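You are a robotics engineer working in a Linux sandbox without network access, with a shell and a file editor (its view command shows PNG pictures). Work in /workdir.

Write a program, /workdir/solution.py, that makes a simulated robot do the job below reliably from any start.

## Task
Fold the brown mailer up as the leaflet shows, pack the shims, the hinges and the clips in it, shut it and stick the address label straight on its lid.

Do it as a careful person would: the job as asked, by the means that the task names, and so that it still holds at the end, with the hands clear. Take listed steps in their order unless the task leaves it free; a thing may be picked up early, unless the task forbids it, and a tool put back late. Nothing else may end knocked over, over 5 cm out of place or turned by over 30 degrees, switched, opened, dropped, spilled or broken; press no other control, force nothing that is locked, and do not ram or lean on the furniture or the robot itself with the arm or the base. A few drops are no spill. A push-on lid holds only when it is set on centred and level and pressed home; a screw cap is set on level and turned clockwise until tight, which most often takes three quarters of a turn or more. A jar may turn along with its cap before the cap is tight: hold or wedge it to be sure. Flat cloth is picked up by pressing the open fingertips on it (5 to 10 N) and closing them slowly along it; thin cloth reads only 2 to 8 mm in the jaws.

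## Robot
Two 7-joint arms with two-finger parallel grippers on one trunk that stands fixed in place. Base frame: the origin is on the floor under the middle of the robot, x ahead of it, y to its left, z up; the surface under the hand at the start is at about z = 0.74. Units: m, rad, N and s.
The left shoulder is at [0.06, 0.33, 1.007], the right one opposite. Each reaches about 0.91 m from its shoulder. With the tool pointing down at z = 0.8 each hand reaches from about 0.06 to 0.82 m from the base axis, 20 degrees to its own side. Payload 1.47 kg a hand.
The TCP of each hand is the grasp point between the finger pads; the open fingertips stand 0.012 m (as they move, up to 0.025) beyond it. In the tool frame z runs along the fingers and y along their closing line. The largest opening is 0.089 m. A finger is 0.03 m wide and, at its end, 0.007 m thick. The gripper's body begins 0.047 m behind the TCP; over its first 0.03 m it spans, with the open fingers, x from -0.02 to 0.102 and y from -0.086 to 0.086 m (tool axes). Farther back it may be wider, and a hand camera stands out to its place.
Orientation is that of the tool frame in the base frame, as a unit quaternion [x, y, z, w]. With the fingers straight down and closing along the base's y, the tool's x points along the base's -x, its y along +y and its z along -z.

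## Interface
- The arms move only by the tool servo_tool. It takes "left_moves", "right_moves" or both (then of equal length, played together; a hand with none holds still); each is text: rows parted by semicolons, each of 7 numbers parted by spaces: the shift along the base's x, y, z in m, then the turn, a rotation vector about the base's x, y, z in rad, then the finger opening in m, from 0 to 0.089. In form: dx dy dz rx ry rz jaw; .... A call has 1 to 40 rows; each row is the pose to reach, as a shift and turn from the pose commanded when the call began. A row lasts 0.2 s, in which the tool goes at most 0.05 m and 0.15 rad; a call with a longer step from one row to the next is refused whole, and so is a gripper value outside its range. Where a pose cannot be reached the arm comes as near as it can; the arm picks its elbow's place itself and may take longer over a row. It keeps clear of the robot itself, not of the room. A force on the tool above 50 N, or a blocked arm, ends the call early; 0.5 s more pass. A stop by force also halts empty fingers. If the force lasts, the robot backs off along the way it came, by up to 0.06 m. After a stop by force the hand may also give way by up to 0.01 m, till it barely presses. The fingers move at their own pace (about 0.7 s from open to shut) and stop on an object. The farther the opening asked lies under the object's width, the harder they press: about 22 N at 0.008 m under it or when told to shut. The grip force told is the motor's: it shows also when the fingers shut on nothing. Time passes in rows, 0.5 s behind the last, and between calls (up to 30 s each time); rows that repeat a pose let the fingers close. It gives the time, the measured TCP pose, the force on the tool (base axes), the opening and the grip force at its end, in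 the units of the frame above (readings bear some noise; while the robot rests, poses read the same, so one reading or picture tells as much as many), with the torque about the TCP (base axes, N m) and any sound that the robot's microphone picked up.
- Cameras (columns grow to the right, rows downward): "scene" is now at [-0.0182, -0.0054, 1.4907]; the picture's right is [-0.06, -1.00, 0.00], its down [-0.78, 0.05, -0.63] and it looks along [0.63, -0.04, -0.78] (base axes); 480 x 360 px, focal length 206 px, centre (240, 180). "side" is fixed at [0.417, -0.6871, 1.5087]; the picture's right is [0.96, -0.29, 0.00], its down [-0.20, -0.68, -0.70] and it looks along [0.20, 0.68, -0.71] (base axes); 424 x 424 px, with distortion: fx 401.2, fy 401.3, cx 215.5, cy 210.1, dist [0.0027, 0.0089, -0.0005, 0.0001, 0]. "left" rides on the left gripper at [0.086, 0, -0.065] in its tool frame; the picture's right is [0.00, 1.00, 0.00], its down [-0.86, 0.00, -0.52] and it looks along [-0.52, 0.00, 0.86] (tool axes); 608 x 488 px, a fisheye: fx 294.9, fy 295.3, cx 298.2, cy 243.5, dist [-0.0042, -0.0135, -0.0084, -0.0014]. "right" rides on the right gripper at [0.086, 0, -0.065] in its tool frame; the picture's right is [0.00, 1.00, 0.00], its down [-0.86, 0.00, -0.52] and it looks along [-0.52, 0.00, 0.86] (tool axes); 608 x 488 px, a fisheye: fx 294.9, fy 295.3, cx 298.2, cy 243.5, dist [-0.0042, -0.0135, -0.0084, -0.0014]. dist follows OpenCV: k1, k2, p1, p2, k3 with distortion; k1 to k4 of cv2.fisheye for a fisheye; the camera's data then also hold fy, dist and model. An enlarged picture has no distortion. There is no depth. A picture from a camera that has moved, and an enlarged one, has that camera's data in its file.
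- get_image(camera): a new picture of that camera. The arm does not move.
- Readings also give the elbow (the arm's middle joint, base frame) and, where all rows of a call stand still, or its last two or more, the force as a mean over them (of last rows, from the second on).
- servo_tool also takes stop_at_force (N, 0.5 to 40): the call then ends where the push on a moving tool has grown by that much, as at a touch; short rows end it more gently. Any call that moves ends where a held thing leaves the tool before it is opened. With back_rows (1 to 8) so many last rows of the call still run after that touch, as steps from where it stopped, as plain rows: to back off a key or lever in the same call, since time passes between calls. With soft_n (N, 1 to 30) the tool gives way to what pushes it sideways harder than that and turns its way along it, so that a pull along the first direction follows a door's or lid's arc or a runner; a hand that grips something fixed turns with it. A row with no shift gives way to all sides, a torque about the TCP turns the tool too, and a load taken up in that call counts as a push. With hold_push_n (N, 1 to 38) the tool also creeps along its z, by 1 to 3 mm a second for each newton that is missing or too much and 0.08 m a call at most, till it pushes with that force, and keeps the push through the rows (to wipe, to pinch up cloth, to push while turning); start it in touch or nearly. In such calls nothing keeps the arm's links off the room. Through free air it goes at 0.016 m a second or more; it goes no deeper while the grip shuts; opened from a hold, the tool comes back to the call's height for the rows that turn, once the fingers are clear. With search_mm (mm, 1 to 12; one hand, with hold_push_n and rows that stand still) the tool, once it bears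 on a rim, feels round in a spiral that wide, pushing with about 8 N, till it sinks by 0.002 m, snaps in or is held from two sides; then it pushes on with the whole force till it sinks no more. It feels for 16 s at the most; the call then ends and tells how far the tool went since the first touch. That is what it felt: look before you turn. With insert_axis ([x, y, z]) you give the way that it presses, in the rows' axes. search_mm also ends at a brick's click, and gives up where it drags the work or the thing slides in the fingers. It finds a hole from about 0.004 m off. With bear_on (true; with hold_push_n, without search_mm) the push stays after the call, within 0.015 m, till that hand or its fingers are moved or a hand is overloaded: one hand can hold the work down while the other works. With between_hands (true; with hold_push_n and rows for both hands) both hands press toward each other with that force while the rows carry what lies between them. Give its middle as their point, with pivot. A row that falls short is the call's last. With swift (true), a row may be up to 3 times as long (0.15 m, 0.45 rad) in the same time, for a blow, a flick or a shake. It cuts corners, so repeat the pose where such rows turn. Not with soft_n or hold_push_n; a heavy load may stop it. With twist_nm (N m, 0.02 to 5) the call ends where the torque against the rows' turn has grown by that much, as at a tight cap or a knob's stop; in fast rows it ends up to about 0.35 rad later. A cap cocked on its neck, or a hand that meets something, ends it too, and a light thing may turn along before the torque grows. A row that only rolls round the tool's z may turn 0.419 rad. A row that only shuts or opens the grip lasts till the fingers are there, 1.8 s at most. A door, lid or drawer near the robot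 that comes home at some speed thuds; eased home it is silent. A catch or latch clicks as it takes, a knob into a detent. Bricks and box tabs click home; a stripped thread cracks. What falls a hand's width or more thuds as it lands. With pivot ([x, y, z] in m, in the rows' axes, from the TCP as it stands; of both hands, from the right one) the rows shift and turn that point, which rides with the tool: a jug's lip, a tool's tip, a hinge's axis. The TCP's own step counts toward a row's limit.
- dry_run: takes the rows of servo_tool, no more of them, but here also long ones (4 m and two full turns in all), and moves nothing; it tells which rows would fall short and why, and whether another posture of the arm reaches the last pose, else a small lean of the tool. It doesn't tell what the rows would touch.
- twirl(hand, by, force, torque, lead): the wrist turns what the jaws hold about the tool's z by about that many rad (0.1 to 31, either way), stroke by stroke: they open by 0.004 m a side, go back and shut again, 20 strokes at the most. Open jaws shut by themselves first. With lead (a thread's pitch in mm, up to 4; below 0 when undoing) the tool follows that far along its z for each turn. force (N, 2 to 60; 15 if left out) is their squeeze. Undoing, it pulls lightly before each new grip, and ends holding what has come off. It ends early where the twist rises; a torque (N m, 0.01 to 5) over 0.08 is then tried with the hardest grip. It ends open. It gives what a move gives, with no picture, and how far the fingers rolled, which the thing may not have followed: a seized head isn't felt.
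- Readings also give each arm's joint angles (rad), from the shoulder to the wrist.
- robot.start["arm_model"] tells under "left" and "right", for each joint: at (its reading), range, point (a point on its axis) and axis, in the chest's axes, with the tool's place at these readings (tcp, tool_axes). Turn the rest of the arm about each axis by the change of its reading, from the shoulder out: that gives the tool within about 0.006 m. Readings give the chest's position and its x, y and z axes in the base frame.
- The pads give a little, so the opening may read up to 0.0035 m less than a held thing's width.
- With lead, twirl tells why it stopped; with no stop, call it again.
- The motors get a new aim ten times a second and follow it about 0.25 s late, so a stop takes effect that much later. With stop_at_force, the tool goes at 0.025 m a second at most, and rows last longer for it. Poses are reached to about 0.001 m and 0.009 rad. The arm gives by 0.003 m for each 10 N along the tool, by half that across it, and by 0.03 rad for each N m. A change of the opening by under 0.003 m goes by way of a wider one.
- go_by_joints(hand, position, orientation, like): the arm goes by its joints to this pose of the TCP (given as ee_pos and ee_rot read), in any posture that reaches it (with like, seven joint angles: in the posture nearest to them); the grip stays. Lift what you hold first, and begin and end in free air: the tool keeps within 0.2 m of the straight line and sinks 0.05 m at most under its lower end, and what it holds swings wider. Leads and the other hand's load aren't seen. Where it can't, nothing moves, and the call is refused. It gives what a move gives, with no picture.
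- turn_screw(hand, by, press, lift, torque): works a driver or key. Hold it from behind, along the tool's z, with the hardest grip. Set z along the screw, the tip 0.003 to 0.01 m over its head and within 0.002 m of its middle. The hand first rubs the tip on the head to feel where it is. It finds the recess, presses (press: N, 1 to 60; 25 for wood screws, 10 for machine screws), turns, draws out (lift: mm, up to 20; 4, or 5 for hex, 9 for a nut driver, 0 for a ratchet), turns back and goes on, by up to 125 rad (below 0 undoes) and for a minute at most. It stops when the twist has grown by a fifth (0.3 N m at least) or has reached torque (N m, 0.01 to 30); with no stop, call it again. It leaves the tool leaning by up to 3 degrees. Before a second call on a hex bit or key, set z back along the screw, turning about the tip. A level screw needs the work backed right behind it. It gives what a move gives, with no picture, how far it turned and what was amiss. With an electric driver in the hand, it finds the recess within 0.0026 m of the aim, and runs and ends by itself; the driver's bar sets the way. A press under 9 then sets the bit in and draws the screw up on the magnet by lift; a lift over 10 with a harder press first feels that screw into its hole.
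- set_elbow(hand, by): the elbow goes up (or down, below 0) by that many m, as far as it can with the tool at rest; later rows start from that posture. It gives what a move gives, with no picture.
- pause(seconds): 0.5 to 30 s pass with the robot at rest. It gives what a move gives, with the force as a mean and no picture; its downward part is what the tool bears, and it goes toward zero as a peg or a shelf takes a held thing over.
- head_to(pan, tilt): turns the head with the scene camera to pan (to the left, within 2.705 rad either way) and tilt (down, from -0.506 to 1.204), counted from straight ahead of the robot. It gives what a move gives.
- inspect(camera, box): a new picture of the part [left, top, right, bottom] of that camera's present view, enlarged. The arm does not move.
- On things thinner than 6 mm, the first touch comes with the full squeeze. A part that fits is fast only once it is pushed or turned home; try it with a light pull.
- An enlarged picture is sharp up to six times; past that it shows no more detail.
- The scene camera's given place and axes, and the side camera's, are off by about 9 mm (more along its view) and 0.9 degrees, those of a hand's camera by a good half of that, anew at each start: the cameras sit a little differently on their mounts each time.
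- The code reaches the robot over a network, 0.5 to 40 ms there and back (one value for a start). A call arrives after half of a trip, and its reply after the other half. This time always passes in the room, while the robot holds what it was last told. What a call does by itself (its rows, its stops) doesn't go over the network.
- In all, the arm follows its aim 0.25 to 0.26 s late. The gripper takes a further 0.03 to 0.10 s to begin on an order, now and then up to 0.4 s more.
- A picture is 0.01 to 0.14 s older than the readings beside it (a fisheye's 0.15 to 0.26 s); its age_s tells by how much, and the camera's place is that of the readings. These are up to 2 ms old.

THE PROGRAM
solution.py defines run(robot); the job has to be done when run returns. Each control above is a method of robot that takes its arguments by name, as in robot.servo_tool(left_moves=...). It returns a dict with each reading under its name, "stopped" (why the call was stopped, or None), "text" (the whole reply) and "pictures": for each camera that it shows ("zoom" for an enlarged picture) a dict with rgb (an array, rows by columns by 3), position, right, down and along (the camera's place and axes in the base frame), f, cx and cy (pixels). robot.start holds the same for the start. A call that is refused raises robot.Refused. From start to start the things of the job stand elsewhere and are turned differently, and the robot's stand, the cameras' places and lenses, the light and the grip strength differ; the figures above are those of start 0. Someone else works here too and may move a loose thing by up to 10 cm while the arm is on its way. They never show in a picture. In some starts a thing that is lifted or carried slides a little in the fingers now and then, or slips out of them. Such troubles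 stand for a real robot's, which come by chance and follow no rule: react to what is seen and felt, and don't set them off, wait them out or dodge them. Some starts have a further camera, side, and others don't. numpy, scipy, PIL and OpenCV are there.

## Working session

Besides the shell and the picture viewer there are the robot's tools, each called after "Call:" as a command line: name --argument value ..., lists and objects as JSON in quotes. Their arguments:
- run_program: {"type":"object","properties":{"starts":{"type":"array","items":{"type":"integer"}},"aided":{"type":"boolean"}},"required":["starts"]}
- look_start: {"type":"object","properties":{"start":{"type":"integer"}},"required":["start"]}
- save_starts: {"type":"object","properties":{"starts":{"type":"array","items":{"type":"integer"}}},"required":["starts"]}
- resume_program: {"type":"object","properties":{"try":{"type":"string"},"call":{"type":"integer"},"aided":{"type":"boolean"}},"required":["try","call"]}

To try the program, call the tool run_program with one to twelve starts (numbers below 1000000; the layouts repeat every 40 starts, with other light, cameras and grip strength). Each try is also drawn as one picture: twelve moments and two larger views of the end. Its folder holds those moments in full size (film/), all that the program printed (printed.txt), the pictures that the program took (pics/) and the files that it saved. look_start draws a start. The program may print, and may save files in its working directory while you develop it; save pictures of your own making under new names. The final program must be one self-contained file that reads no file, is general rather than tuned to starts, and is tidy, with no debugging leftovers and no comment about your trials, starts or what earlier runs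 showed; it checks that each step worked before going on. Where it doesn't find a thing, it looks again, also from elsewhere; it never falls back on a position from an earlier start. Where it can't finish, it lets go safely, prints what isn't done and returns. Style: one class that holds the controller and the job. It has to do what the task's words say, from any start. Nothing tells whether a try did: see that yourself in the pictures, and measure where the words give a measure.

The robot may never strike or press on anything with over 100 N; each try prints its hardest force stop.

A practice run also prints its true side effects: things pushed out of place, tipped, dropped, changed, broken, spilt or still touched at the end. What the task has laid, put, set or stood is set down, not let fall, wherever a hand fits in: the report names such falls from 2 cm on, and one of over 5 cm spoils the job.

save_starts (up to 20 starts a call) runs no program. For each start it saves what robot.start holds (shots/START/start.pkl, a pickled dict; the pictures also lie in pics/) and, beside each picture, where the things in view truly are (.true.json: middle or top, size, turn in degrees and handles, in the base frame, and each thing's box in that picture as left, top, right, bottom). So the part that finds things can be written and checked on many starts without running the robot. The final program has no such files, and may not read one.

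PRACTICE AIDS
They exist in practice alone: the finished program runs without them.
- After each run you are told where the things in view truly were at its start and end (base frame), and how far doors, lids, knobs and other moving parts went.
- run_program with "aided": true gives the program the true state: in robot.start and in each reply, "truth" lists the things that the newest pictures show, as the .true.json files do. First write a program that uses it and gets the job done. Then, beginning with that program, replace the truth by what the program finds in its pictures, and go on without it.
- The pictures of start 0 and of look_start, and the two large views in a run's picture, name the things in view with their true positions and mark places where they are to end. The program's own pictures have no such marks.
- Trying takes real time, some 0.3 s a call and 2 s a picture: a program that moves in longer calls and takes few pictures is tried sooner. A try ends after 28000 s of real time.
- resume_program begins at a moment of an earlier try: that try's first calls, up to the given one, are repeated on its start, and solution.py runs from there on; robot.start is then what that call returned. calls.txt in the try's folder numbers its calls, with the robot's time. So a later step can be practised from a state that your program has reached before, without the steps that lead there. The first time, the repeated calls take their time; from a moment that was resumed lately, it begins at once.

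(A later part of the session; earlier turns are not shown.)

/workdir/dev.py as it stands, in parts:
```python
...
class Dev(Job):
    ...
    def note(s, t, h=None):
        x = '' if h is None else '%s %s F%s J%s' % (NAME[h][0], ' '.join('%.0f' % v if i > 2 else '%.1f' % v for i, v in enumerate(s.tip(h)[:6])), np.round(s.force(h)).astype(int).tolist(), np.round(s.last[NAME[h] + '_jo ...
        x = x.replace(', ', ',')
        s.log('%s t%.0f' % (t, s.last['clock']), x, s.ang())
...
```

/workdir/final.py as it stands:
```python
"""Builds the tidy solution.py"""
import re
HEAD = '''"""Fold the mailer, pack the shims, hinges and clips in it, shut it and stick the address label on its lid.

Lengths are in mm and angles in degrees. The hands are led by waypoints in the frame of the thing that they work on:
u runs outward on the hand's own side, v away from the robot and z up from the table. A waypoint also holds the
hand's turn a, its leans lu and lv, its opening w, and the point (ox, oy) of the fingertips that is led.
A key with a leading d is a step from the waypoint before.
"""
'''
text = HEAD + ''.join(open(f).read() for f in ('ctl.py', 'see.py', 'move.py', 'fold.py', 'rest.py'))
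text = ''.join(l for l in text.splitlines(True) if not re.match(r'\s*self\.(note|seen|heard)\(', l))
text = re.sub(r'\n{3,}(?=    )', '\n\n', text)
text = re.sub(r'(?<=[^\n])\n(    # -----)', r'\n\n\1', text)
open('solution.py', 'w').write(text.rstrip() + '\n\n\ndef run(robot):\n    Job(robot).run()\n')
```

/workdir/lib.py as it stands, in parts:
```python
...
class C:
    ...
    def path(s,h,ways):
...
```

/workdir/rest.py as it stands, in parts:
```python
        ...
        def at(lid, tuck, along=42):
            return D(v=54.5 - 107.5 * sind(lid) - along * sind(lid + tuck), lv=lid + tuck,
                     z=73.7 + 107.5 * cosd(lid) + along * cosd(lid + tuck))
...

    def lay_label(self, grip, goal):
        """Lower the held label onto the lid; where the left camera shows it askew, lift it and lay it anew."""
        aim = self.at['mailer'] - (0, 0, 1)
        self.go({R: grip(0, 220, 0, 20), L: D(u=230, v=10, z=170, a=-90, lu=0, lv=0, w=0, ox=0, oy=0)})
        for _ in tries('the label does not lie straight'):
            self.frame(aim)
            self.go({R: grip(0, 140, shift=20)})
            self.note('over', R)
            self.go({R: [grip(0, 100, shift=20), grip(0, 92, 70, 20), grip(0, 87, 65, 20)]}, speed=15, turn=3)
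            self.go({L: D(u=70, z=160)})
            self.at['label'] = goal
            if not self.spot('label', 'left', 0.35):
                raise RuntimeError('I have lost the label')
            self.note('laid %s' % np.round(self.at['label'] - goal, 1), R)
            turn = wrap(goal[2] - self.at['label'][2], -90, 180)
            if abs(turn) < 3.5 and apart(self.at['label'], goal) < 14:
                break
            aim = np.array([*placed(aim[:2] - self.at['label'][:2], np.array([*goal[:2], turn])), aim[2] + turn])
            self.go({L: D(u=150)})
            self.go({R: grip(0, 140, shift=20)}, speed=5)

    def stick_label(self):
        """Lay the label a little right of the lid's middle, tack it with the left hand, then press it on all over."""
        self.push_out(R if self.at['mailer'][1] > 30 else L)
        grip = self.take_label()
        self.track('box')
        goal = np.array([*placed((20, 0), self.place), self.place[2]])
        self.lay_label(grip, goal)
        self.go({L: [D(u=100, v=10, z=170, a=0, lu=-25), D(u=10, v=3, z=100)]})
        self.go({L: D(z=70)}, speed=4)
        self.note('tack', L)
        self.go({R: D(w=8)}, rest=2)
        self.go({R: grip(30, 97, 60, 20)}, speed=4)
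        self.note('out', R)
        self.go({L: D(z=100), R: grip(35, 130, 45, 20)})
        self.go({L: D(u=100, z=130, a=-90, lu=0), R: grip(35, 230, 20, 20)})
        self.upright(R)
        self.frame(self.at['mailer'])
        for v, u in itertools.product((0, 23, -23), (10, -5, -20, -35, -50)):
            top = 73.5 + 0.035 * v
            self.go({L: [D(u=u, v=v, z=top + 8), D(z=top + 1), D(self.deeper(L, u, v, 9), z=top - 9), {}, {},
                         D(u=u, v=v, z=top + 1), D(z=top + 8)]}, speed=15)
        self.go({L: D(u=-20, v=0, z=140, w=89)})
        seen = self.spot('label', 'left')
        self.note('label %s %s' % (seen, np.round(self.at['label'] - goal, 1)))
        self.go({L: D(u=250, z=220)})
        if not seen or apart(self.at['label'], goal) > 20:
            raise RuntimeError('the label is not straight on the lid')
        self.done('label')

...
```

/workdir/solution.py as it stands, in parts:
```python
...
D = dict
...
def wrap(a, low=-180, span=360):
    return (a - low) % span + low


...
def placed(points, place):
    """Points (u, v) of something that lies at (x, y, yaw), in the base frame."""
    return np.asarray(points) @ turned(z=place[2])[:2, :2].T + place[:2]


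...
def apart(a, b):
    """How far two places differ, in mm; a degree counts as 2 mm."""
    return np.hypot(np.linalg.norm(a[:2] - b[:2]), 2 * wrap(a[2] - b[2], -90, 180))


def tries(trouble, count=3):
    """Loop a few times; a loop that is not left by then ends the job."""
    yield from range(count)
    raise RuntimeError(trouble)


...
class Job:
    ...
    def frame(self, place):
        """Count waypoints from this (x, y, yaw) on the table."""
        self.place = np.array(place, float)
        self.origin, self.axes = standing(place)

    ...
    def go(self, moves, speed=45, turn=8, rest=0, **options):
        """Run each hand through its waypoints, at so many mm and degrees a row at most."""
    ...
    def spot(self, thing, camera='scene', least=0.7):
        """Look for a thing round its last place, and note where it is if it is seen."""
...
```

Call:
run_program --starts '[134,174,214,254,294,334]' --aided true

```text
start 134: the program ran to its end; ended at 643 s after 433 calls; force stops 0; side effects: none; picture: runs/108_start134/film.png
truly, at the start (base frame, m): brown mailer middle [0.478, -0.045, 0.741], turned -93.0 degrees; shims middle [0.501, 0.381, 0.748], turned -60.0 degrees; brown mailer inside top [0.482, -0.045, 0.743], turned -93.0 degrees; hinges middle [0.719, 0.188, 0.748], turned 131.0 degrees; clips middle [0.596, 0.26, 0.748], turned 164.0 degrees; address label middle [0.43, -0.406, 0.815], turned -88.0 degrees; brown mailer left inner wall middle [0.489, 0.167, 0.741], turned to 0.0 degrees (shut 90.0, open 0.0); brown mailer left wall top middle [0.487, 0.129, 0.741], turned to 0.0 degrees (shut 90.0, open 0.0); brown mailer left front ear middle [0.394, 0.08, 0.741], turned to -0.0 degrees (shut 90.0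, open 0.0); brown mailer left outer wall middle [0.485, 0.089, 0.741], turned to -0.0 degrees (shut 90.0, open 0.0); brown mailer right front ear middle [0.381, -0.159, 0.741], turned to -0.0 degrees (shut 90.0, open 0.0); brown mailer front wall middle [0.387, -0.04, 0.741], turned to -0.0 degrees (shut 90.0, open 0.0); brown mailer right outer wall middle [0.47, -0.179, 0.741], turned to -0.0 degrees (shut 90.0, open 0.0); brown mailer right wall top middle [0.468, -0.219, 0.741], turned to 0.0 degrees (shut 90.0, open 0.0); brown mailer left back ear middle [0.574, 0.07, 0.741], turned to 0.0 degrees (shut 90.0, open 0.0); brown mailer right inner wall middle [0.466, -0.257, 0.741], turned to 0.0 degrees (shut 90.0, open 0.0)
truly, at the end (base frame, m): brown mailer middle [0.571, -0.006, 0.741], turned -97.0 degrees; shims middle [0.576, -0.008, 0.751], turned -97.0 degrees; brown mailer inside top [0.575, -0.006, 0.743], turned -97.0 degrees; hinges middle [0.572, -0.005, 0.767], turned 83.0 degrees; clips middle [0.575, -0.007, 0.783], turned 83.0 degrees; address label middle [0.571, -0.029, 0.813], turned -96.0 degrees; brown mailer left wall top middle [0.583, 0.089, 0.814], turned to 90.3 degrees (shut 90.0, open 0.0); brown mailer left outer wall middle [0.583, 0.092, 0.778], turned to 89.6 degrees (shut 90.0, open 0.0); brown mailer left lid wing middle [0.585, 0.081, 0.785], turned to 89.2 degrees (shut 90.0, open 0.0); brown mailer left inner wall middle [0.582, 0.085, 0.778], turned to 89.1 degrees (shut 90.0, open 0.0); brown mailer left back ear middle [0.613, 0.085, 0.776], turned to 89.5 degrees (shut 90.0, open 0.0); brown mailer left front ear middle [0.552, 0.092, 0.776], turned to 89.5 degrees (shut 90.0, open 0.0); brown mailer lid middle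 [0.573, -0.006, 0.811], turned to 92.3 degrees (shut 90.0, open 0.0); brown mailer back wall middle [0.626, -0.012, 0.778], turned to 90.2 degrees (shut 90.0, open 0.0); brown mailer tuck flap middle [0.519, 0.0, 0.776], turned to 87.3 degrees (shut 90.0, open 0.0); brown mailer front wall middle [0.516, 0.001, 0.777], turned to 89.2 degrees (shut 90.0, open 0.0)
truly, parts that move: brown mailer left inner wall turns from 90 (shut) to 0 (open) degrees: 0 at the start, 0 to 108.9 on the way, 89.1 at the end; brown mailer left wall top turns from 90 (shut) to 0 (open) degrees: 0 at the start, -0.4 to 96.1 on the way, 90.3 at the end; brown mailer left front ear turns from 90 (shut) to 0 (open) degrees: -0 at the start, -13.6 to 168.3 on the way, 89.5 at the end; brown mailer left outer wall turns from 90 (shut) to 0 (open) degrees: -0 at the start, -0 to 90.3 on the way, 89.6 at the end; brown mailer right front ear turns from 90 (shut) to 0 (open) degrees: -0 at the start, -32.2 to 167.4 on the way, 89.5 at the end; brown mailer front wall turns from 90 (shut) to 0 (open) degrees: -0 at the start, -0.1 to 150.8 on the way, 89.2 at the end; brown mailer right outer wall turns from 90 (shut) to 0 (open) degrees: -0 at the start, -0.3 to 90.3 on the way, 89.6 at the end; brown mailer right wall top turns from 90 (shut) to 0 (open) degrees: 0 at the start, -0.4 to 94.6 on the way, 90.3 at the end

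start 174: the program ran to its end; ended at 658 s after 458 calls; force stops 0; side effects: none; picture: runs/108_start174/film.png
truly, at the start (base frame, m): brown mailer middle [0.478, -0.045, 0.741], turned -93.0 degrees; shims middle [0.501, 0.381, 0.748], turned -60.0 degrees; brown mailer inside top [0.482, -0.045, 0.743], turned -93.0 degrees; hinges middle [0.719, 0.188, 0.748], turned 131.0 degrees; clips middle [0.596, 0.26, 0.748], turned 164.0 degrees; address label middle [0.43, -0.406, 0.815], turned -88.0 degrees; brown mailer right outer wall middle [0.47, -0.179, 0.741], turned to -0.0 degrees (shut 90.0, open 0.0); brown mailer right front ear middle [0.381, -0.159, 0.741], turned to -0.0 degrees (shut 90.0, open 0.0); brown mailer right wall top middle [0.468, -0.219, 0.741], turned to 0.0 degrees (shut 90.0, open 0.0); brown mailer front wall middle [0.387, -0.04, 0.741], turned to -0.0 degrees (shut 90.0, open 0.0); brown mailer right back ear middle [0.561, -0.169, 0.741], turned to 0.0 degrees (shut 90.0, open 0.0); brown mailer right inner wall middle [0.466, -0.257, 0.741], turned to 0.0 degrees (shut 90.0, open 0.0); brown mailer left inner wall middle [0.489, 0.167, 0.741], turned to 0.0 degrees (shut 90.0, open 0.0); brown mailer left wall top middle [0.487, 0.129, 0.741], turned to 0.0 degrees (shut 90.0, open 0.0); brown mailer left front ear middle [0.394, 0.08, 0.741], turned to -0.0 degrees (shut 90.0, open 0.0); brown mailer left outer wall middle [0.485, 0.089, 0.741], turned to -0.0 degrees (shut 90.0, open 0.0)
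truly, at the end (base frame, m): brown mailer middle [0.572, -0.006, 0.741], turned -97.0 degrees; shims middle [0.575, -0.008, 0.751], turned -96.0 degrees; brown mailer inside top [0.576, -0.007, 0.743], turned -97.0 degrees; hinges middle [0.575, -0.006, 0.767], turned 84.0 degrees; clips middle [0.575, -0.01, 0.783], turned 83.0 degrees; address label middle [0.572, -0.029, 0.813], turned -97.0 degrees; brown mailer left wall top middle [0.583, 0.088, 0.814], turned to 87.4 degrees (shut 90.0, open 0.0); brown mailer left outer wall middle [0.583, 0.092, 0.778], turned to 89.6 degrees (shut 90.0, open 0.0); brown mailer left lid wing middle [0.584, 0.08, 0.785], turned to 89.2 degrees (shut 90.0, open 0.0); brown mailer left inner wall middle [0.582, 0.084, 0.778], turned to 92.0 degrees (shut 90.0, open 0.0); brown mailer left front ear middle [0.552, 0.092, 0.776], turned to 89.5 degrees (shut 90.0, open 0.0); brown mailer left back ear middle [0.613, 0.085, 0.776], turned to 89.5 degrees (shut 90.0, open 0.0); brown mailer lid middle [0.573, -0.006, 0.811], turned to 91.9 degrees (shut 90.0, open 0.0); brown mailer back wall middle [0.627, -0.013, 0.778], turned to 90.5 degrees (shut 90.0, open 0.0); brown mailer front wall middle [0.516, 0.0, 0.777], turned to 89.2 degrees (shut 90.0, open 0.0); brown mailer tuck flap middle [0.519, 0.0, 0.776], turned to 87.7 degrees (shut 90.0, open 0.0)
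truly, parts that move: brown mailer right outer wall turns from 90 (shut) to 0 (open) degrees: -0 at the start, -0.1 to 90.3 on the way, 89.6 at the end; brown mailer right front ear turns from 90 (shut) to 0 (open) degrees: -0 at the start, -28 to 171 on the way, 89.5 at the end; brown mailer right wall top turns from 90 (shut) to 0 (open) degrees: 0 at the start, -0.4 to 98.1 on the way, 87.5 at the end; brown mailer front wall turns from 90 (shut) to 0 (open) degrees: -0 at the start, -0.1 to 150.2 on the way, 89.2 at the end; brown mailer right back ear turns from 90 (shut) to 0 (open) degrees: 0 at the start, -22.1 to 165 on the way, 89.5 at the end; brown mailer right inner wall turns from 90 (shut) to 0 (open) degrees: 0 at the start, -0.5 to 109.8 on the way, 91.9 at the end; brown mailer left inner wall turns from 90 (shut) to 0 (open) degrees: 0 at the start, -0.1 to 109.9 on the way, 92 at the end; brown mailer left wall top turns from 90 (shut) to 0 (open) degrees: 0 at the start, -0.5 to 97.7 on the way, 87.4 at the end

start 214: the program ran to its end; ended at 684 s after 473 calls; force stops 0; side effects: none; picture: runs/108_start214/film.png
truly, at the start (base frame, m): brown mailer middle [0.478, -0.045, 0.741], turned -93.0 degrees; shims middle [0.501, 0.381, 0.748], turned -60.0 degrees; brown mailer inside top [0.482, -0.045, 0.743], turned -93.0 degrees; hinges middle [0.719, 0.188, 0.748], turned 131.0 degrees; clips middle [0.596, 0.26, 0.748], turned 164.0 degrees; address label middle [0.43, -0.406, 0.815], turned -88.0 degrees; brown mailer right outer wall middle [0.47, -0.179, 0.741], turned to -0.0 degrees (shut 90.0, open 0.0); brown mailer right front ear middle [0.381, -0.159, 0.741], turned to -0.0 degrees (shut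 90.0, open 0.0); brown mailer front wall middle [0.387, -0.04, 0.741], turned to -0.0 degrees (shut 90.0, open 0.0); brown mailer right wall top middle [0.468, -0.219, 0.741], turned to 0.0 degrees (shut 90.0, open 0.0); brown mailer right back ear middle [0.561, -0.169, 0.741], turned to 0.0 degrees (shut 90.0, open 0.0); brown mailer back wall middle [0.569, -0.05, 0.741], turned to -0.0 degrees (shut 90.0, open 0.0); brown mailer right inner wall middle [0.466, -0.257, 0.741], turned to 0.0 degrees (shut 90.0, open 0.0); brown mailer left inner wall middle [0.489, 0.167, 0.741], turned to 0.0 degrees (shut 90.0, open 0.0); brown mailer left front ear middle [0.394, 0.08, 0.741], turned to -0.0 degrees (shut 90.0, open 0.0); brown mailer left outer wall middle [0.485, 0.089, 0.741], turned to -0.0 degrees (shut 90.0, open 0.0)
truly, at the end (base frame, m): brown mailer middle [0.572, -0.009, 0.741], turned -98.0 degrees; shims middle [0.578, -0.009, 0.751], turned -98.0 degrees; hinges middle [0.577, -0.012, 0.767], turned 82.0 degrees; clips middle [0.574, -0.008, 0.783], turned 82.0 degrees; address label middle [0.57, -0.033, 0.813], turned -97.0 degrees; brown mailer left wall top middle [0.585, 0.086, 0.814], turned to 90.1 degrees (shut 90.0, open 0.0); brown mailer left outer wall middle [0.585, 0.089, 0.778], turned to 89.6 degrees (shut 90.0, open 0.0); brown mailer left lid wing middle [0.586, 0.078, 0.785], turned to 89.2 degrees (shut 90.0, open 0.0); brown mailer left inner wall middle [0.584, 0.082, 0.778], turned to 89.4 degrees (shut 90.0, open 0.0); brown mailer left back ear middle [0.615, 0.082, 0.776], turned to 89.5 degrees (shut 90.0, open 0.0); brown mailer left front ear middle [0.554, 0.09, 0.776], turned to 89.5 degrees (shut 90.0, open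 0.0); brown mailer lid middle [0.572, -0.009, 0.811], turned to 91.6 degrees (shut 90.0, open 0.0); brown mailer back wall middle [0.626, -0.016, 0.778], turned to 90.9 degrees (shut 90.0, open 0.0); brown mailer tuck flap middle [0.519, -0.001, 0.776], turned to 88.0 degrees (shut 90.0, open 0.0); brown mailer front wall middle [0.516, -0.001, 0.777], turned to 89.2 degrees (shut 90.0, open 0.0); label feeder middle [0.479, -0.405, 0.777], turned -88.0 degrees
truly, parts that move: brown mailer right outer wall turns from 90 (shut) to 0 (open) degrees: -0 at the start, -0.2 to 90.3 on the way, 89.6 at the end; brown mailer right front ear turns from 90 (shut) to 0 (open) degrees: -0 at the start, -35.6 to 170.4 on the way, 89.5 at the end; brown mailer front wall turns from 90 (shut) to 0 (open) degrees: -0 at the start, -0.1 to 152.3 on the way, 89.2 at the end; brown mailer right wall top turns from 90 (shut) to 0 (open) degrees: 0 at the start, -0.4 to 97.4 on the way, 89.2 at the end; brown mailer right back ear turns from 90 (shut) to 0 (open) degrees: 0 at the start, -15.7 to 163.9 on the way, 89.5 at the end; brown mailer back wall turns from 90 (shut) to 0 (open) degrees: -0 at the start, -0 to 146 on the way, 90.9 at the end; brown mailer right inner wall turns from 90 (shut) to 0 (open) degrees: 0 at the start, -0.4 to 110.6 on the way, 90.3 at the end; brown mailer left inner wall turns from 90 (shut) to 0 (open) degrees: 0 at the start, 0 to 109.2 on the way, 89.4 at the end

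start 254: the program ran to its end; ended at 704 s after 485 calls; force stops 0; side effects: none; picture: runs/108_start254/film.png
truly, at the start (base frame, m): brown mailer middle [0.478, -0.045, 0.741], turned -93.0 degrees; shims middle [0.501, 0.381, 0.748], turned -60.0 degrees; brown mailer inside top [0.482, -0.045, 0.743], turned -93.0 degrees; hinges middle [0.719, 0.188, 0.748], turned 131.0 degrees; clips middle [0.596, 0.26, 0.748], turned 164.0 degrees; address label middle [0.43, -0.406, 0.815], turned -88.0 degrees; brown mailer right outer wall middle [0.47, -0.179, 0.741], turned to -0.0 degrees (shut 90.0, open 0.0); brown mailer right front ear middle [0.381, -0.159, 0.741], turned to -0.0 degrees (shut 90.0, open 0.0); brown mailer front wall middle [0.387, -0.04, 0.741], turned to -0.0 degrees (shut 90.0, open 0.0); brown mailer left inner wall middle [0.489, 0.167, 0.741], turned to 0.0 degrees (shut 90.0, open 0.0); brown mailer right wall top middle [0.468, -0.219, 0.741], turned to 0.0 degrees (shut 90.0, open 0.0); brown mailer right back ear middle [0.561, -0.169, 0.741], turned to 0.0 degrees (shut 90.0, open 0.0); brown mailer back wall middle [0.569, -0.05, 0.741], turned to -0.0 degrees (shut 90.0, open 0.0); brown mailer right inner wall middle [0.466, -0.257, 0.741], turned to 0.0 degrees (shut 90.0, open 0.0); brown mailer left wall top middle [0.487, 0.129, 0.741], turned to 0.0 degrees (shut 90.0, open 0.0); brown mailer left front ear middle [0.394, 0.08, 0.741], turned to -0.0 degrees (shut 90.0, open 0.0)
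truly, at the end (base frame, m): brown mailer middle [0.572, -0.007, 0.741], turned -96.0 degrees; shims middle [0.577, -0.005, 0.751], turned -96.0 degrees; brown mailer inside top [0.576, -0.007, 0.743], turned -96.0 degrees; hinges middle [0.577, -0.007, 0.767], turned 84.0 degrees; clips middle [0.578, -0.008, 0.783], turned 84.0 degrees; address label middle [0.573, -0.03, 0.813], turned -96.0 degrees; brown mailer left wall top middle [0.582, 0.088, 0.814], turned to 89.7 degrees (shut 90.0, open 0.0); brown mailer left outer wall middle [0.583, 0.091, 0.778], turned to 89.6 degrees (shut 90.0, open 0.0); brown mailer left lid wing middle [0.584, 0.08, 0.785], turned to 89.2 degrees (shut 90.0, open 0.0); brown mailer left inner wall middle [0.582, 0.084, 0.778], turned to 89.7 degrees (shut 90.0, open 0.0); brown mailer left front ear middle [0.551, 0.091, 0.776], turned to 89.5 degrees (shut 90.0, open 0.0); brown mailer left back ear middle [0.612, 0.085, 0.776], turned to 89.5 degrees (shut 90.0, open 0.0); brown mailer lid middle [0.573, -0.007, 0.811], turned to 91.7 degrees (shut 90.0, open 0.0); brown mailer back wall middle [0.627, -0.012, 0.778], turned to 90.7 degrees (shut 90.0, open 0.0); brown mailer front wall middle [0.517, -0.001, 0.777], turned to 89.2 degrees (shut 90.0, open 0.0); brown mailer tuck flap middle [0.52, -0.001, 0.776], turned to 87.9 degrees (shut 90.0, open 0.0)
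truly, parts that move: brown mailer right outer wall turns from 90 (shut) to 0 (open) degrees: -0 at the start, -0.1 to 90.3 on the way, 89.6 at the end; brown mailer right front ear turns from 90 (shut) to 0 (open) degrees: -0 at the start, -30.4 to 170.6 on the way, 89.5 at the end; brown mailer front wall turns from 90 (shut) to 0 (open) degrees: -0 at the start, -0.1 to 150.6 on the way, 89.2 at the end; brown mailer left inner wall turns from 90 (shut) to 0 (open) degrees: 0 at the start, -0.2 to 109.7 on the way, 89.7 at the end; brown mailer right wall top turns from 90 (shut) to 0 (open) degrees: 0 at the start, -0.5 to 99.2 on the way, 90.4 at the end; brown mailer right back ear turns from 90 (shut) to 0 (open) degrees: 0 at the start, -28.4 to 167.7 on the way, 89.5 at the end; brown mailer back wall turns from 90 (shut) to 0 (open) degrees: -0 at the start, -0 to 150.5 on the way, 90.7 at the end; brown mailer right inner wall turns from 90 (shut) to 0 (open) degrees: 0 at the start, -0.5 to 110.4 on the way, 89 at the end

start 294: the program ran to its end; ended at 585 s after 417 calls; force stops 0; side effects: parcel label is still touched; picture: runs/108_start294/film.png
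truly, at the start (base frame, m): brown mailer middle [0.478, -0.045, 0.741], turned -93.0 degrees; shims middle [0.501, 0.381, 0.748], turned -60.0 degrees; brown mailer inside top [0.482, -0.045, 0.743], turned -93.0 degrees; hinges middle [0.719, 0.188, 0.748], turned 131.0 degrees; clips middle [0.596, 0.261, 0.748], turned 164.0 degrees; address label middle [0.431, -0.406, 0.815], turned -88.0 degrees; brown mailer left inner wall middle [0.489, 0.167, 0.741], turned to 0.0 degrees (shut 90.0, open 0.0); brown mailer left wall top middle [0.487, 0.129, 0.741], turned to 0.0 degrees (shut 90.0, open 0.0); brown mailer left front ear middle [0.394, 0.08, 0.741], turned to -0.0 degrees (shut 90.0, open 0.0); brown mailer left outer wall middle [0.485, 0.09, 0.741], turned to -0.0 degrees (shut 90.0, open 0.0); brown mailer right outer wall middle [0.47, -0.179, 0.741], turned to -0.0 degrees (shut 90.0, open 0.0); brown mailer right front ear middle [0.381, -0.159, 0.741], turned to -0.0 degrees (shut 90.0, open 0.0); brown mailer right wall top middle [0.468, -0.218, 0.741], turned to 0.0 degrees (shut 90.0, open 0.0); brown mailer right inner wall middle [0.466, -0.257, 0.741], turned to 0.0 degrees (shut 90.0, open 0.0); brown mailer right back ear middle [0.561, -0.169, 0.741], turned to 0.0 degrees (shut 90.0, open 0.0); brown mailer front wall middle [0.387, -0.04, 0.741], turned to -0.0 degrees (shut 90.0, open 0.0)
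truly, at the end (base frame, m): brown mailer middle [0.571, -0.003, 0.741], turned -96.0 degrees; shims middle [0.574, -0.004, 0.751], turned -95.0 degrees; brown mailer inside top [0.575, -0.003, 0.743], turned -96.0 degrees; hinges middle [0.575, -0.004, 0.767], turned 84.0 degrees; clips middle [0.575, -0.004, 0.783], turned 85.0 degrees; address label middle [0.565, -0.025, 0.834], turned -96.0 degrees; brown mailer right wall top middle [0.562, -0.097, 0.814], turned to 88.6 degrees (shut 90.0, open 0.0); brown mailer right front ear middle [0.531, -0.094, 0.776], turned to 89.5 degrees (shut 90.0, open 0.0); brown mailer right lid wing middle [0.564, -0.09, 0.785], turned to 89.2 degrees (shut 90.0, open 0.0); brown mailer right inner wall middle [0.562, -0.094, 0.778], turned to 90.8 degrees (shut 90.0, open 0.0); brown mailer lid middle [0.571, -0.003, 0.811], turned to 91.4 degrees (shut 90.0, open 0.0); brown mailer right outer wall middle [0.561, -0.101, 0.778], turned to 89.6 degrees (shut 90.0, open 0.0); brown mailer front wall middle [0.515, 0.003, 0.777], turned to 89.2 degrees (shut 90.0, open 0.0); brown mailer tuck flap middle [0.518, 0.002, 0.776], turned to 88.2 degrees (shut 90.0, open 0.0); brown mailer right back ear middle [0.592, -0.1, 0.776], turned to 89.5 degrees (shut 90.0, open 0.0); brown mailer left wall top middle [0.58, 0.092, 0.813], turned to 90.7 degrees (shut 90.0, open 0.0)
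truly, parts that move: brown mailer left inner wall turns from 90 (shut) to 0 (open) degrees: 0 at the start, 0 to 109.7 on the way, 88.7 at the end; brown mailer left wall top turns from 90 (shut) to 0 (open) degrees: 0 at the start, -0.4 to 98.2 on the way, 90.7 at the end; brown mailer left front ear turns from 90 (shut) to 0 (open) degrees: -0 at the start, -16.8 to 167.5 on the way, 89.5 at the end; brown mailer left outer wall turns from 90 (shut) to 0 (open) degrees: -0 at the start, -0 to 90.3 on the way, 89.6 at the end; brown mailer right outer wall turns from 90 (shut) to 0 (open) degrees: -0 at the start, -0 to 90.3 on the way, 89.6 at the end; brown mailer right front ear turns from 90 (shut) to 0 (open) degrees: -0 at the start, -36.4 to 171.7 on the way, 89.5 at the end; brown mailer right wall top turns from 90 (shut) to 0 (open) degrees: 0 at the start, -0.7 to 98 on the way, 88.6 at the end; brown mailer right inner wall turns from 90 (shut) to 0 (open) degrees: 0 at the start, -0.5 to 110.7 on the way, 90.8 at the end
FAIL ['label'] I have lost the label

start 334: the program ran to its end; ended at 678 s after 467 calls; force stops 0; side effects: none; picture: runs/108_start334/film.png
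truly, at the start (base frame, m): brown mailer middle [0.478, -0.045, 0.741], turned -93.0 degrees; shims middle [0.501, 0.381, 0.748], turned -60.0 degrees; brown mailer inside top [0.482, -0.045, 0.743], turned -93.0 degrees; hinges middle [0.719, 0.188, 0.748], turned 131.0 degrees; clips middle [0.596, 0.26, 0.748], turned 164.0 degrees; address label middle [0.43, -0.406, 0.815], turned -88.0 degrees; brown mailer right outer wall middle [0.47, -0.179, 0.741], turned to -0.0 degrees (shut 90.0, open 0.0); brown mailer right front ear middle [0.381, -0.159, 0.741], turned to -0.0 degrees (shut 90.0, open 0.0); brown mailer right wall top middle [0.468, -0.219, 0.741], turned to 0.0 degrees (shut 90.0, open 0.0); brown mailer front wall middle [0.387, -0.04, 0.741], turned to -0.0 degrees (shut 90.0, open 0.0); brown mailer right back ear middle [0.561, -0.169, 0.741], turned to 0.0 degrees (shut 90.0, open 0.0); brown mailer right inner wall middle [0.466, -0.257, 0.741], turned to 0.0 degrees (shut 90.0, open 0.0); brown mailer back wall middle [0.569, -0.05, 0.741], turned to -0.0 degrees (shut 90.0, open 0.0); brown mailer left inner wall middle [0.489, 0.167, 0.741], turned to 0.0 degrees (shut 90.0, open 0.0); brown mailer left wall top middle [0.487, 0.129, 0.741], turned to 0.0 degrees (shut 90.0, open 0.0); brown mailer right lid wing middle [0.652, -0.168, 0.741], turned to 0.0 degrees (shut 90.0, open 0.0)
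truly, at the end (base frame, m): brown mailer middle [0.572, -0.007, 0.741], turned -96.0 degrees; shims middle [0.576, -0.008, 0.751], turned -96.0 degrees; brown mailer inside top [0.576, -0.007, 0.743], turned -96.0 degrees; hinges middle [0.575, -0.007, 0.767], turned 84.0 degrees; clips middle [0.575, -0.007, 0.783], turned 84.0 degrees; address label middle [0.573, -0.03, 0.813], turned -95.0 degrees; brown mailer left wall top middle [0.582, 0.088, 0.814], turned to 90.1 degrees (shut 90.0, open 0.0); brown mailer left outer wall middle [0.582, 0.091, 0.778], turned to 89.6 degrees (shut 90.0, open 0.0); brown mailer left lid wing middle [0.583, 0.08, 0.785], turned to 89.2 degrees (shut 90.0, open 0.0); brown mailer left inner wall middle [0.582, 0.084, 0.778], turned to 89.4 degrees (shut 90.0, open 0.0); brown mailer left back ear middle [0.612, 0.085, 0.776], turned to 89.5 degrees (shut 90.0, open 0.0); brown mailer left front ear middle [0.551, 0.091, 0.776], turned to 89.5 degrees (shut 90.0, open 0.0); brown mailer lid middle [0.573, -0.007, 0.811], turned to 91.5 degrees (shut 90.0, open 0.0); brown mailer back wall middle [0.627, -0.012, 0.778], turned to 90.9 degrees (shut 90.0, open 0.0); brown mailer front wall middle [0.516, -0.001, 0.777], turned to 89.2 degrees (shut 90.0, open 0.0); brown mailer tuck flap middle [0.52, -0.001, 0.776], turned to 88.1 degrees (shut 90.0, open 0.0)
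truly, parts that move: brown mailer right outer wall turns from 90 (shut) to 0 (open) degrees: -0 at the start, -0 to 90.3 on the way, 89.6 at the end; brown mailer right front ear turns from 90 (shut) to 0 (open) degrees: -0 at the start, -28.8 to 172 on the way, 89.5 at the end; brown mailer right wall top turns from 90 (shut) to 0 (open) degrees: 0 at the start, -0.5 to 98.4 on the way, 89.4 at the end; brown mailer front wall turns from 90 (shut) to 0 (open) degrees: -0 at the start, -0.1 to 151.3 on the way, 89.2 at the end; brown mailer right back ear turns from 90 (shut) to 0 (open) degrees: 0 at the start, -28.2 to 162.4 on the way, 89.5 at the end; brown mailer right inner wall turns from 90 (shut) to 0 (open) degrees: 0 at the start, -0.4 to 110.9 on the way, 90.1 at the end; brown mailer back wall turns from 90 (shut) to 0 (open) degrees: -0 at the start, -0 to 150.3 on the way, 90.9 at the end; brown mailer left inner wall turns from 90 (shut) to 0 (open) degrees: 0 at the start, -0.3 to 109.5 on the way, 89.4 at the end
```

```bash
cd /workdir; cp tidy_v1.py solution.py; for s in 294 334; do echo == $s; sed -n '/## stick_label/,$p' runs/108_start$s/log.txt | grep -vE '^(   see|pinch|rolled|lifted|up|aside|over)' | sed -E 's/J\[[^]]*\]//; s/b\([^)]*\)//' | paste -sd' ' | sed 's/   shot/\n/g' | sed -E 's/ +/ /g' | cut -c1-230 | head -16; done; python3 - <<'E'
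from PIL import Image
import glob,os
key=lambda f:int(os.path.basename(f).split('_')[0])
im=Image.new('RGB',(8*200,2*200))
for j,s in enumerate((294,334)):
    rs=sorted(glob.glob(f'runs/108_start{s}/pics/*_right.png'),key=key)[-8:]
    for i,r in enumerate(rs):
        im.paste(Image.open(r).convert('RGB').crop((180,110,420,350)).resize((200,200),Image.LANCZOS),(i*200,j*200))
im.save('tmp/chk108.png')
E
```

```text
== 294
## stick_label call 355 sides [0, 0, 0, 0, 0, 0, 0, 0, 0, 0] t550 label [1, 1, 75] y0 t0 
 play 390 [0.4, -1.1, -1.8, 2.8, 0.4, 0.5, -0.7] . t555 r 46.0 -52.2 90.8 60 -38 65 F[0,0,1] label [1, 1, 75] y0 t0 
 play 392 [0.6, -1.2, -1.9, 2.8, 0.5, 0.3, -0.7] . t556 r 30.5 -22.7 77.2 60 -37 65 F[0,1,0] label [1, 1, 75] y0 t0 
 play 394 [0.6, -1.2, -1.9, 2.8, 0.5, 0.3, -0.7] . t558 r 30.2 -23.1 79.4 60 -38 66 F[0,0,5] label [0, 1, 79] y0 t0 
 play 396 [0.5, -1.1, -1.7, 3.0, 0.4, 0.1, -0.8] . t560 r 27.8 -22.8 84.4 47 -26 60 F[-1,3,4] label [-1, 1, 84] y0 t0 
 play 398 [0.5, -1.1, -1.7, 3.0, 0.4, 0.1, -0.8] . t561 r 29.4 -22.7 90.6 47 -26 60 F[0,0,1] label [1, 1, 88] y0 t11 
 play 400 [0.4, -1.1, -1.6, 2.9, 0.5, 0.4, -0.6] . t563 r 30.4 -23.3 138.2 60 -37 66 F[0,0,0] label [3, -3, 121] y2 t27 
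 play 402 [1.6, -1.4, -1.3, 2.8, 0.6, -0.7, -0.1] . t565 r 230.8 559.6 243.1 58 -39 64 F[0,0,-1] label [203, 580, 227] y4 t25 
 swing True 404 [0.3, -0.1, -0.0, 2.0, -0.0, 1.3, 0.2] . t570 r 229.3 499.9 265.7 0 0 -0 F[0,0,0] label [229, 487, 230] y90 t90 
 swing True 406 [0.1, -0.7, -0.6, 2.3, -0.3, 1.5, -0.4] . t572 r 538.9 300.5 285.5 0 -0 -0 F[0,0,1] label [541, 289, 251] y97 t91 
 play 410 [0.3, 0.3, 0.2, 1.6, -0.1, 1.2, 1.7] . t576 r 52.2 -22.8 223.0 60 0 -0 F[0,-1,0] label [46, -32, 188] y42 t93 
 play 412 [1.3, 0.7, -0.7, 2.6, 0.2, -1.3, 2.0] . t580 r 51.3 -24.5 139.3 60 -38 65 F[0,-1,0] label [28, -1, 122] y4 t26 
 play 414 [1.2, 0.7, -0.7, 2.6, 0.1, -1.1, 2.1] . t582 r 51.1 -22.2 86.5 60 -32 56 F[-1,1,1] label [23, -4, 94] y0 t46 ['guarded:1413', 'work:1308', 'f:1437', 'stick_label:1150', 'lay_label:1460', 'lay_label:1135'] RuntimeError('I
== 334
## stick_label call 377 sides [0, 0, 0, 0, 0, 0, 0, 0, 0, 0] t587 label [0, 0, 75] y1 t0 
 play 412 [0.4, -1.1, -1.8, 2.8, 0.4, 0.5, -0.7] . t591 r 48.3 -54.6 91.8 60 -37 65 F[1,-1,0] label [0, 0, 75] y1 t0 
 play 414 [0.6, -1.2, -1.9, 2.8, 0.5, 0.3, -0.7] . t592 r 31.2 -21.7 77.5 60 -37 65 F[0,0,0] label [0, 0, 75] y1 t0 
 play 416 [0.6, -1.2, -1.9, 2.8, 0.5, 0.3, -0.7] . t594 r 30.9 -22.0 79.8 60 -38 65 F[1,-1,6] label [0, 1, 79] y1 t0 
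 play 418 [0.5, -1.1, -1.7, 3.0, 0.4, 0.1, -0.8] . t596 r 28.6 -22.1 85.2 47 -26 61 F[1,-1,8] label [-2, 0, 84] y1 t0 
 play 420 [0.5, -1.1, -1.7, 3.0, 0.4, 0.1, -0.8] . t597 r 27.9 -21.8 90.5 47 -26 60 F[-1,1,0] label [-2, 0, 87] y1 t9 
 play 422 [0.4, -1.1, -1.6, 2.9, 0.5, 0.4, -0.6] . t598 r 32.8 -23.0 140.1 60 -37 65 F[0,0,0] label [3, -3, 123] y3 t26 
 play 424 [1.6, -1.4, -1.3, 2.8, 0.6, -0.7, -0.1] . t602 r 230.0 559.5 241.4 58 -39 64 F[0,0,0] label [200, 579, 224] y5 t27 
 swing True 426 [0.2, -0.1, 0.0, 2.0, 0.0, 1.3, 0.2] . t606 r 230.4 500.1 265.6 0 0 -0 F[0,0,0] label [231, 486, 229] y90 t90 
 swing True 428 [0.1, -0.7, -0.6, 2.3, -0.3, 1.5, -0.4] . t608 r 540.1 300.9 285.6 0 -0 0 F[0,0,1] label [540, 287, 250] y90 t89 
 play 432 [0.3, 0.3, 0.2, 1.6, -0.1, 1.2, 1.7] . t613 r 50.8 -23.9 220.0 60 -0 -0 F[0,0,-1] label [40, -31, 184] y30 t90 
 play 434 [1.3, 0.7, -0.7, 2.6, 0.2, -1.2, 2.0] . t616 r 51.7 -23.4 142.4 60 -37 65 F[0,1,1] label [26, -2, 125] y4 t27 
 play 436 [1.2, 0.8, -0.7, 2.6, 0.1, -1.1, 2.1] . t619 r 49.7 -22.1 84.7 60 -33 56 F[0,0,-1] label [21, 3, 83] y2 t5 laid [ 0.7 -3.1 0.8] t622 r 49.5 -22.1 84.9 60 -33 56 F[0,0,0] label [21, 3, 83] y2 t5 tack t628 l 9.6 4.0 75.4 -
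```

View /workdir/tmp/chk108.png

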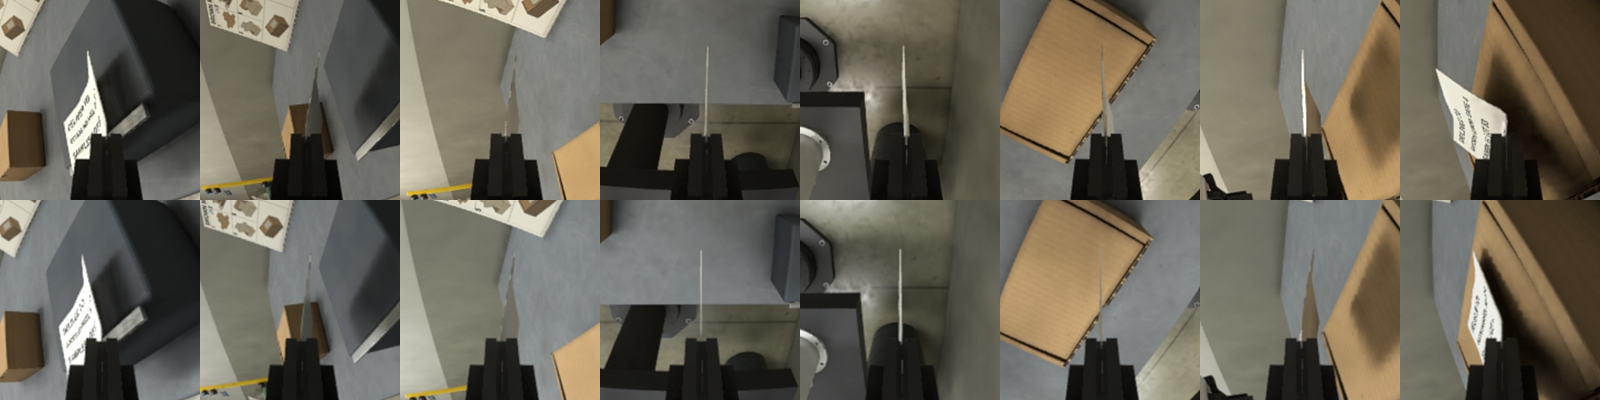

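```bash
cd /workdir; cp rest.py tmp/rest_v1.py; cat > tmp/p98.py <<'E'
s = open('rest.py').read()
a = s.index("    def lay_label(self, grip, goal):")
b = s.index("    def stick_label(self):")
s = s[:a] + '''    def lay_label(self, grip, goal):
        """Lower the held label onto the lid, drawing it back so that it doesn't buckle on its drooping far corner.
        Where the left camera doesn't show it flat and straight, lift it and lay it anew."""
        path = [D(grip(0, z, lean, 20 - 0.8 * ahead), v=grip(0, z)['v'] + 0.6 * ahead)
                for z, lean, ahead in ((140, 75, 13), (113, 75, 13), (100, 75, 7), (92, 70, 3), (87, 65, 0))]
        aim = self.at['mailer'] - (0, 0, 1)
        self.go({R: grip(0, 220, 0, 20), L: D(u=230, v=10, z=170, a=-90, lu=0, lv=0, w=0, ox=0, oy=0)})
        for _ in tries('the label does not lie flat and straight'):
            self.frame(aim)
            self.go({R: path[0]})
            self.note('over', R)
            self.go({R: path[1:]}, speed=5, turn=3)
            self.go({L: D(u=70, z=160)})
            self.at['label'] = goal
            flat = self.spot('label', 'left', 0.35)
            self.note('laid %s' % np.round(self.at['label'] - goal, 1), R)
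            turn = wrap(goal[2] - self.at['label'][2], -90, 180)
            if flat and abs(turn) < 3.5 and apart(self.at['label'], goal) < 14:
                break
            aim = np.array([*placed(aim[:2] - self.at['label'][:2], np.array([*goal[:2], turn])), aim[2] + turn])
            self.go({L: D(u=150)})
            self.go({R: path[-2::-1]}, speed=5, turn=3)

''' + s[b:]
open('rest.py', 'w').write(s)
E
python3 tmp/p98.py; python3 final.py; diff tidy_v1.py solution.py; python3 - <<'E'
import importlib.util, functools, numpy as np
sp = importlib.util.spec_from_file_location('s', '/workdir/solution.py'); m = importlib.util.module_from_spec(sp); sp.loader.exec_module(m)
grip = functools.partial(m.Job.label_grip, None, 30)
for z, lean, ahead in ((140, 75, 13), (113, 75, 13), (100, 75, 7), (92, 70, 3), (87, 65, 0)):
    print({k: round(float(x), 1) for k, x in dict(grip(0, z, lean, 20 - 0.8 * ahead), v=grip(0, z)['v'] + 0.6 * ahead).items()})
goal = np.array([570., -25, -96]); aim = np.array([572., -5, -97])
print(m.placed(aim[:2] - goal[:2], np.array([*goal[:2], 0])))
E
cp solution.py tidy_v2.py
```

```text
1075c1075,1078
<         """Lower the held label onto the lid; where the left camera shows it askew, lift it and lay it anew."""
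---
>         """Lower the held label onto the lid, drawing it back so that it doesn't buckle on its drooping far corner.
>         Where the left camera doesn't show it flat and straight, lift it and lay it anew."""
>         path = [D(grip(0, z, lean, 20 - 0.8 * ahead), v=grip(0, z)['v'] + 0.6 * ahead)
>                 for z, lean, ahead in ((140, 75, 13), (113, 75, 13), (100, 75, 7), (92, 70, 3), (87, 65, 0))]
1078c1081
<         for _ in tries('the label does not lie straight'):
---
>         for _ in tries('the label does not lie flat and straight'):
1080,1081c1083,1084
<             self.go({R: grip(0, 140, shift=20)})
<             self.go({R: [grip(0, 100, shift=20), grip(0, 92, 70, 20), grip(0, 87, 65, 20)]}, speed=15, turn=3)
---
>             self.go({R: path[0]})
>             self.go({R: path[1:]}, speed=5, turn=3)
1084,1085c1087
<             if not self.spot('label', 'left', 0.35):
<                 raise RuntimeError('I have lost the label')
---
>             flat = self.spot('label', 'left', 0.35)
1087c1089
<             if abs(turn) < 3.5 and apart(self.at['label'], goal) < 14:
---
>             if flat and abs(turn) < 3.5 and apart(self.at['label'], goal) < 14:
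1091c1093
<             self.go({R: grip(0, 140, shift=20)}, speed=5)
---
>             self.go({R: path[-2::-1]}, speed=5, turn=3)
{'u': 40.6, 'v': -15.2, 'z': 140.0, 'a': 60.0, 'lu': -37.5, 'lv': 65.0}
{'u': 40.6, 'v': -15.2, 'z': 113.0, 'a': 60.0, 'lu': -37.5, 'lv': 65.0}
{'u': 45.4, 'v': -18.8, 'z': 100.0, 'a': 60.0, 'lu': -37.5, 'lv': 65.0}
{'u': 48.6, 'v': -21.2, 'z': 92.0, 'a': 60.0, 'lu': -35.0, 'lv': 60.6}
{'u': 51.0, 'v': -23.0, 'z': 87.0, 'a': 60.0, 'lu': -32.5, 'lv': 56.3}
[572.  -5.]
```

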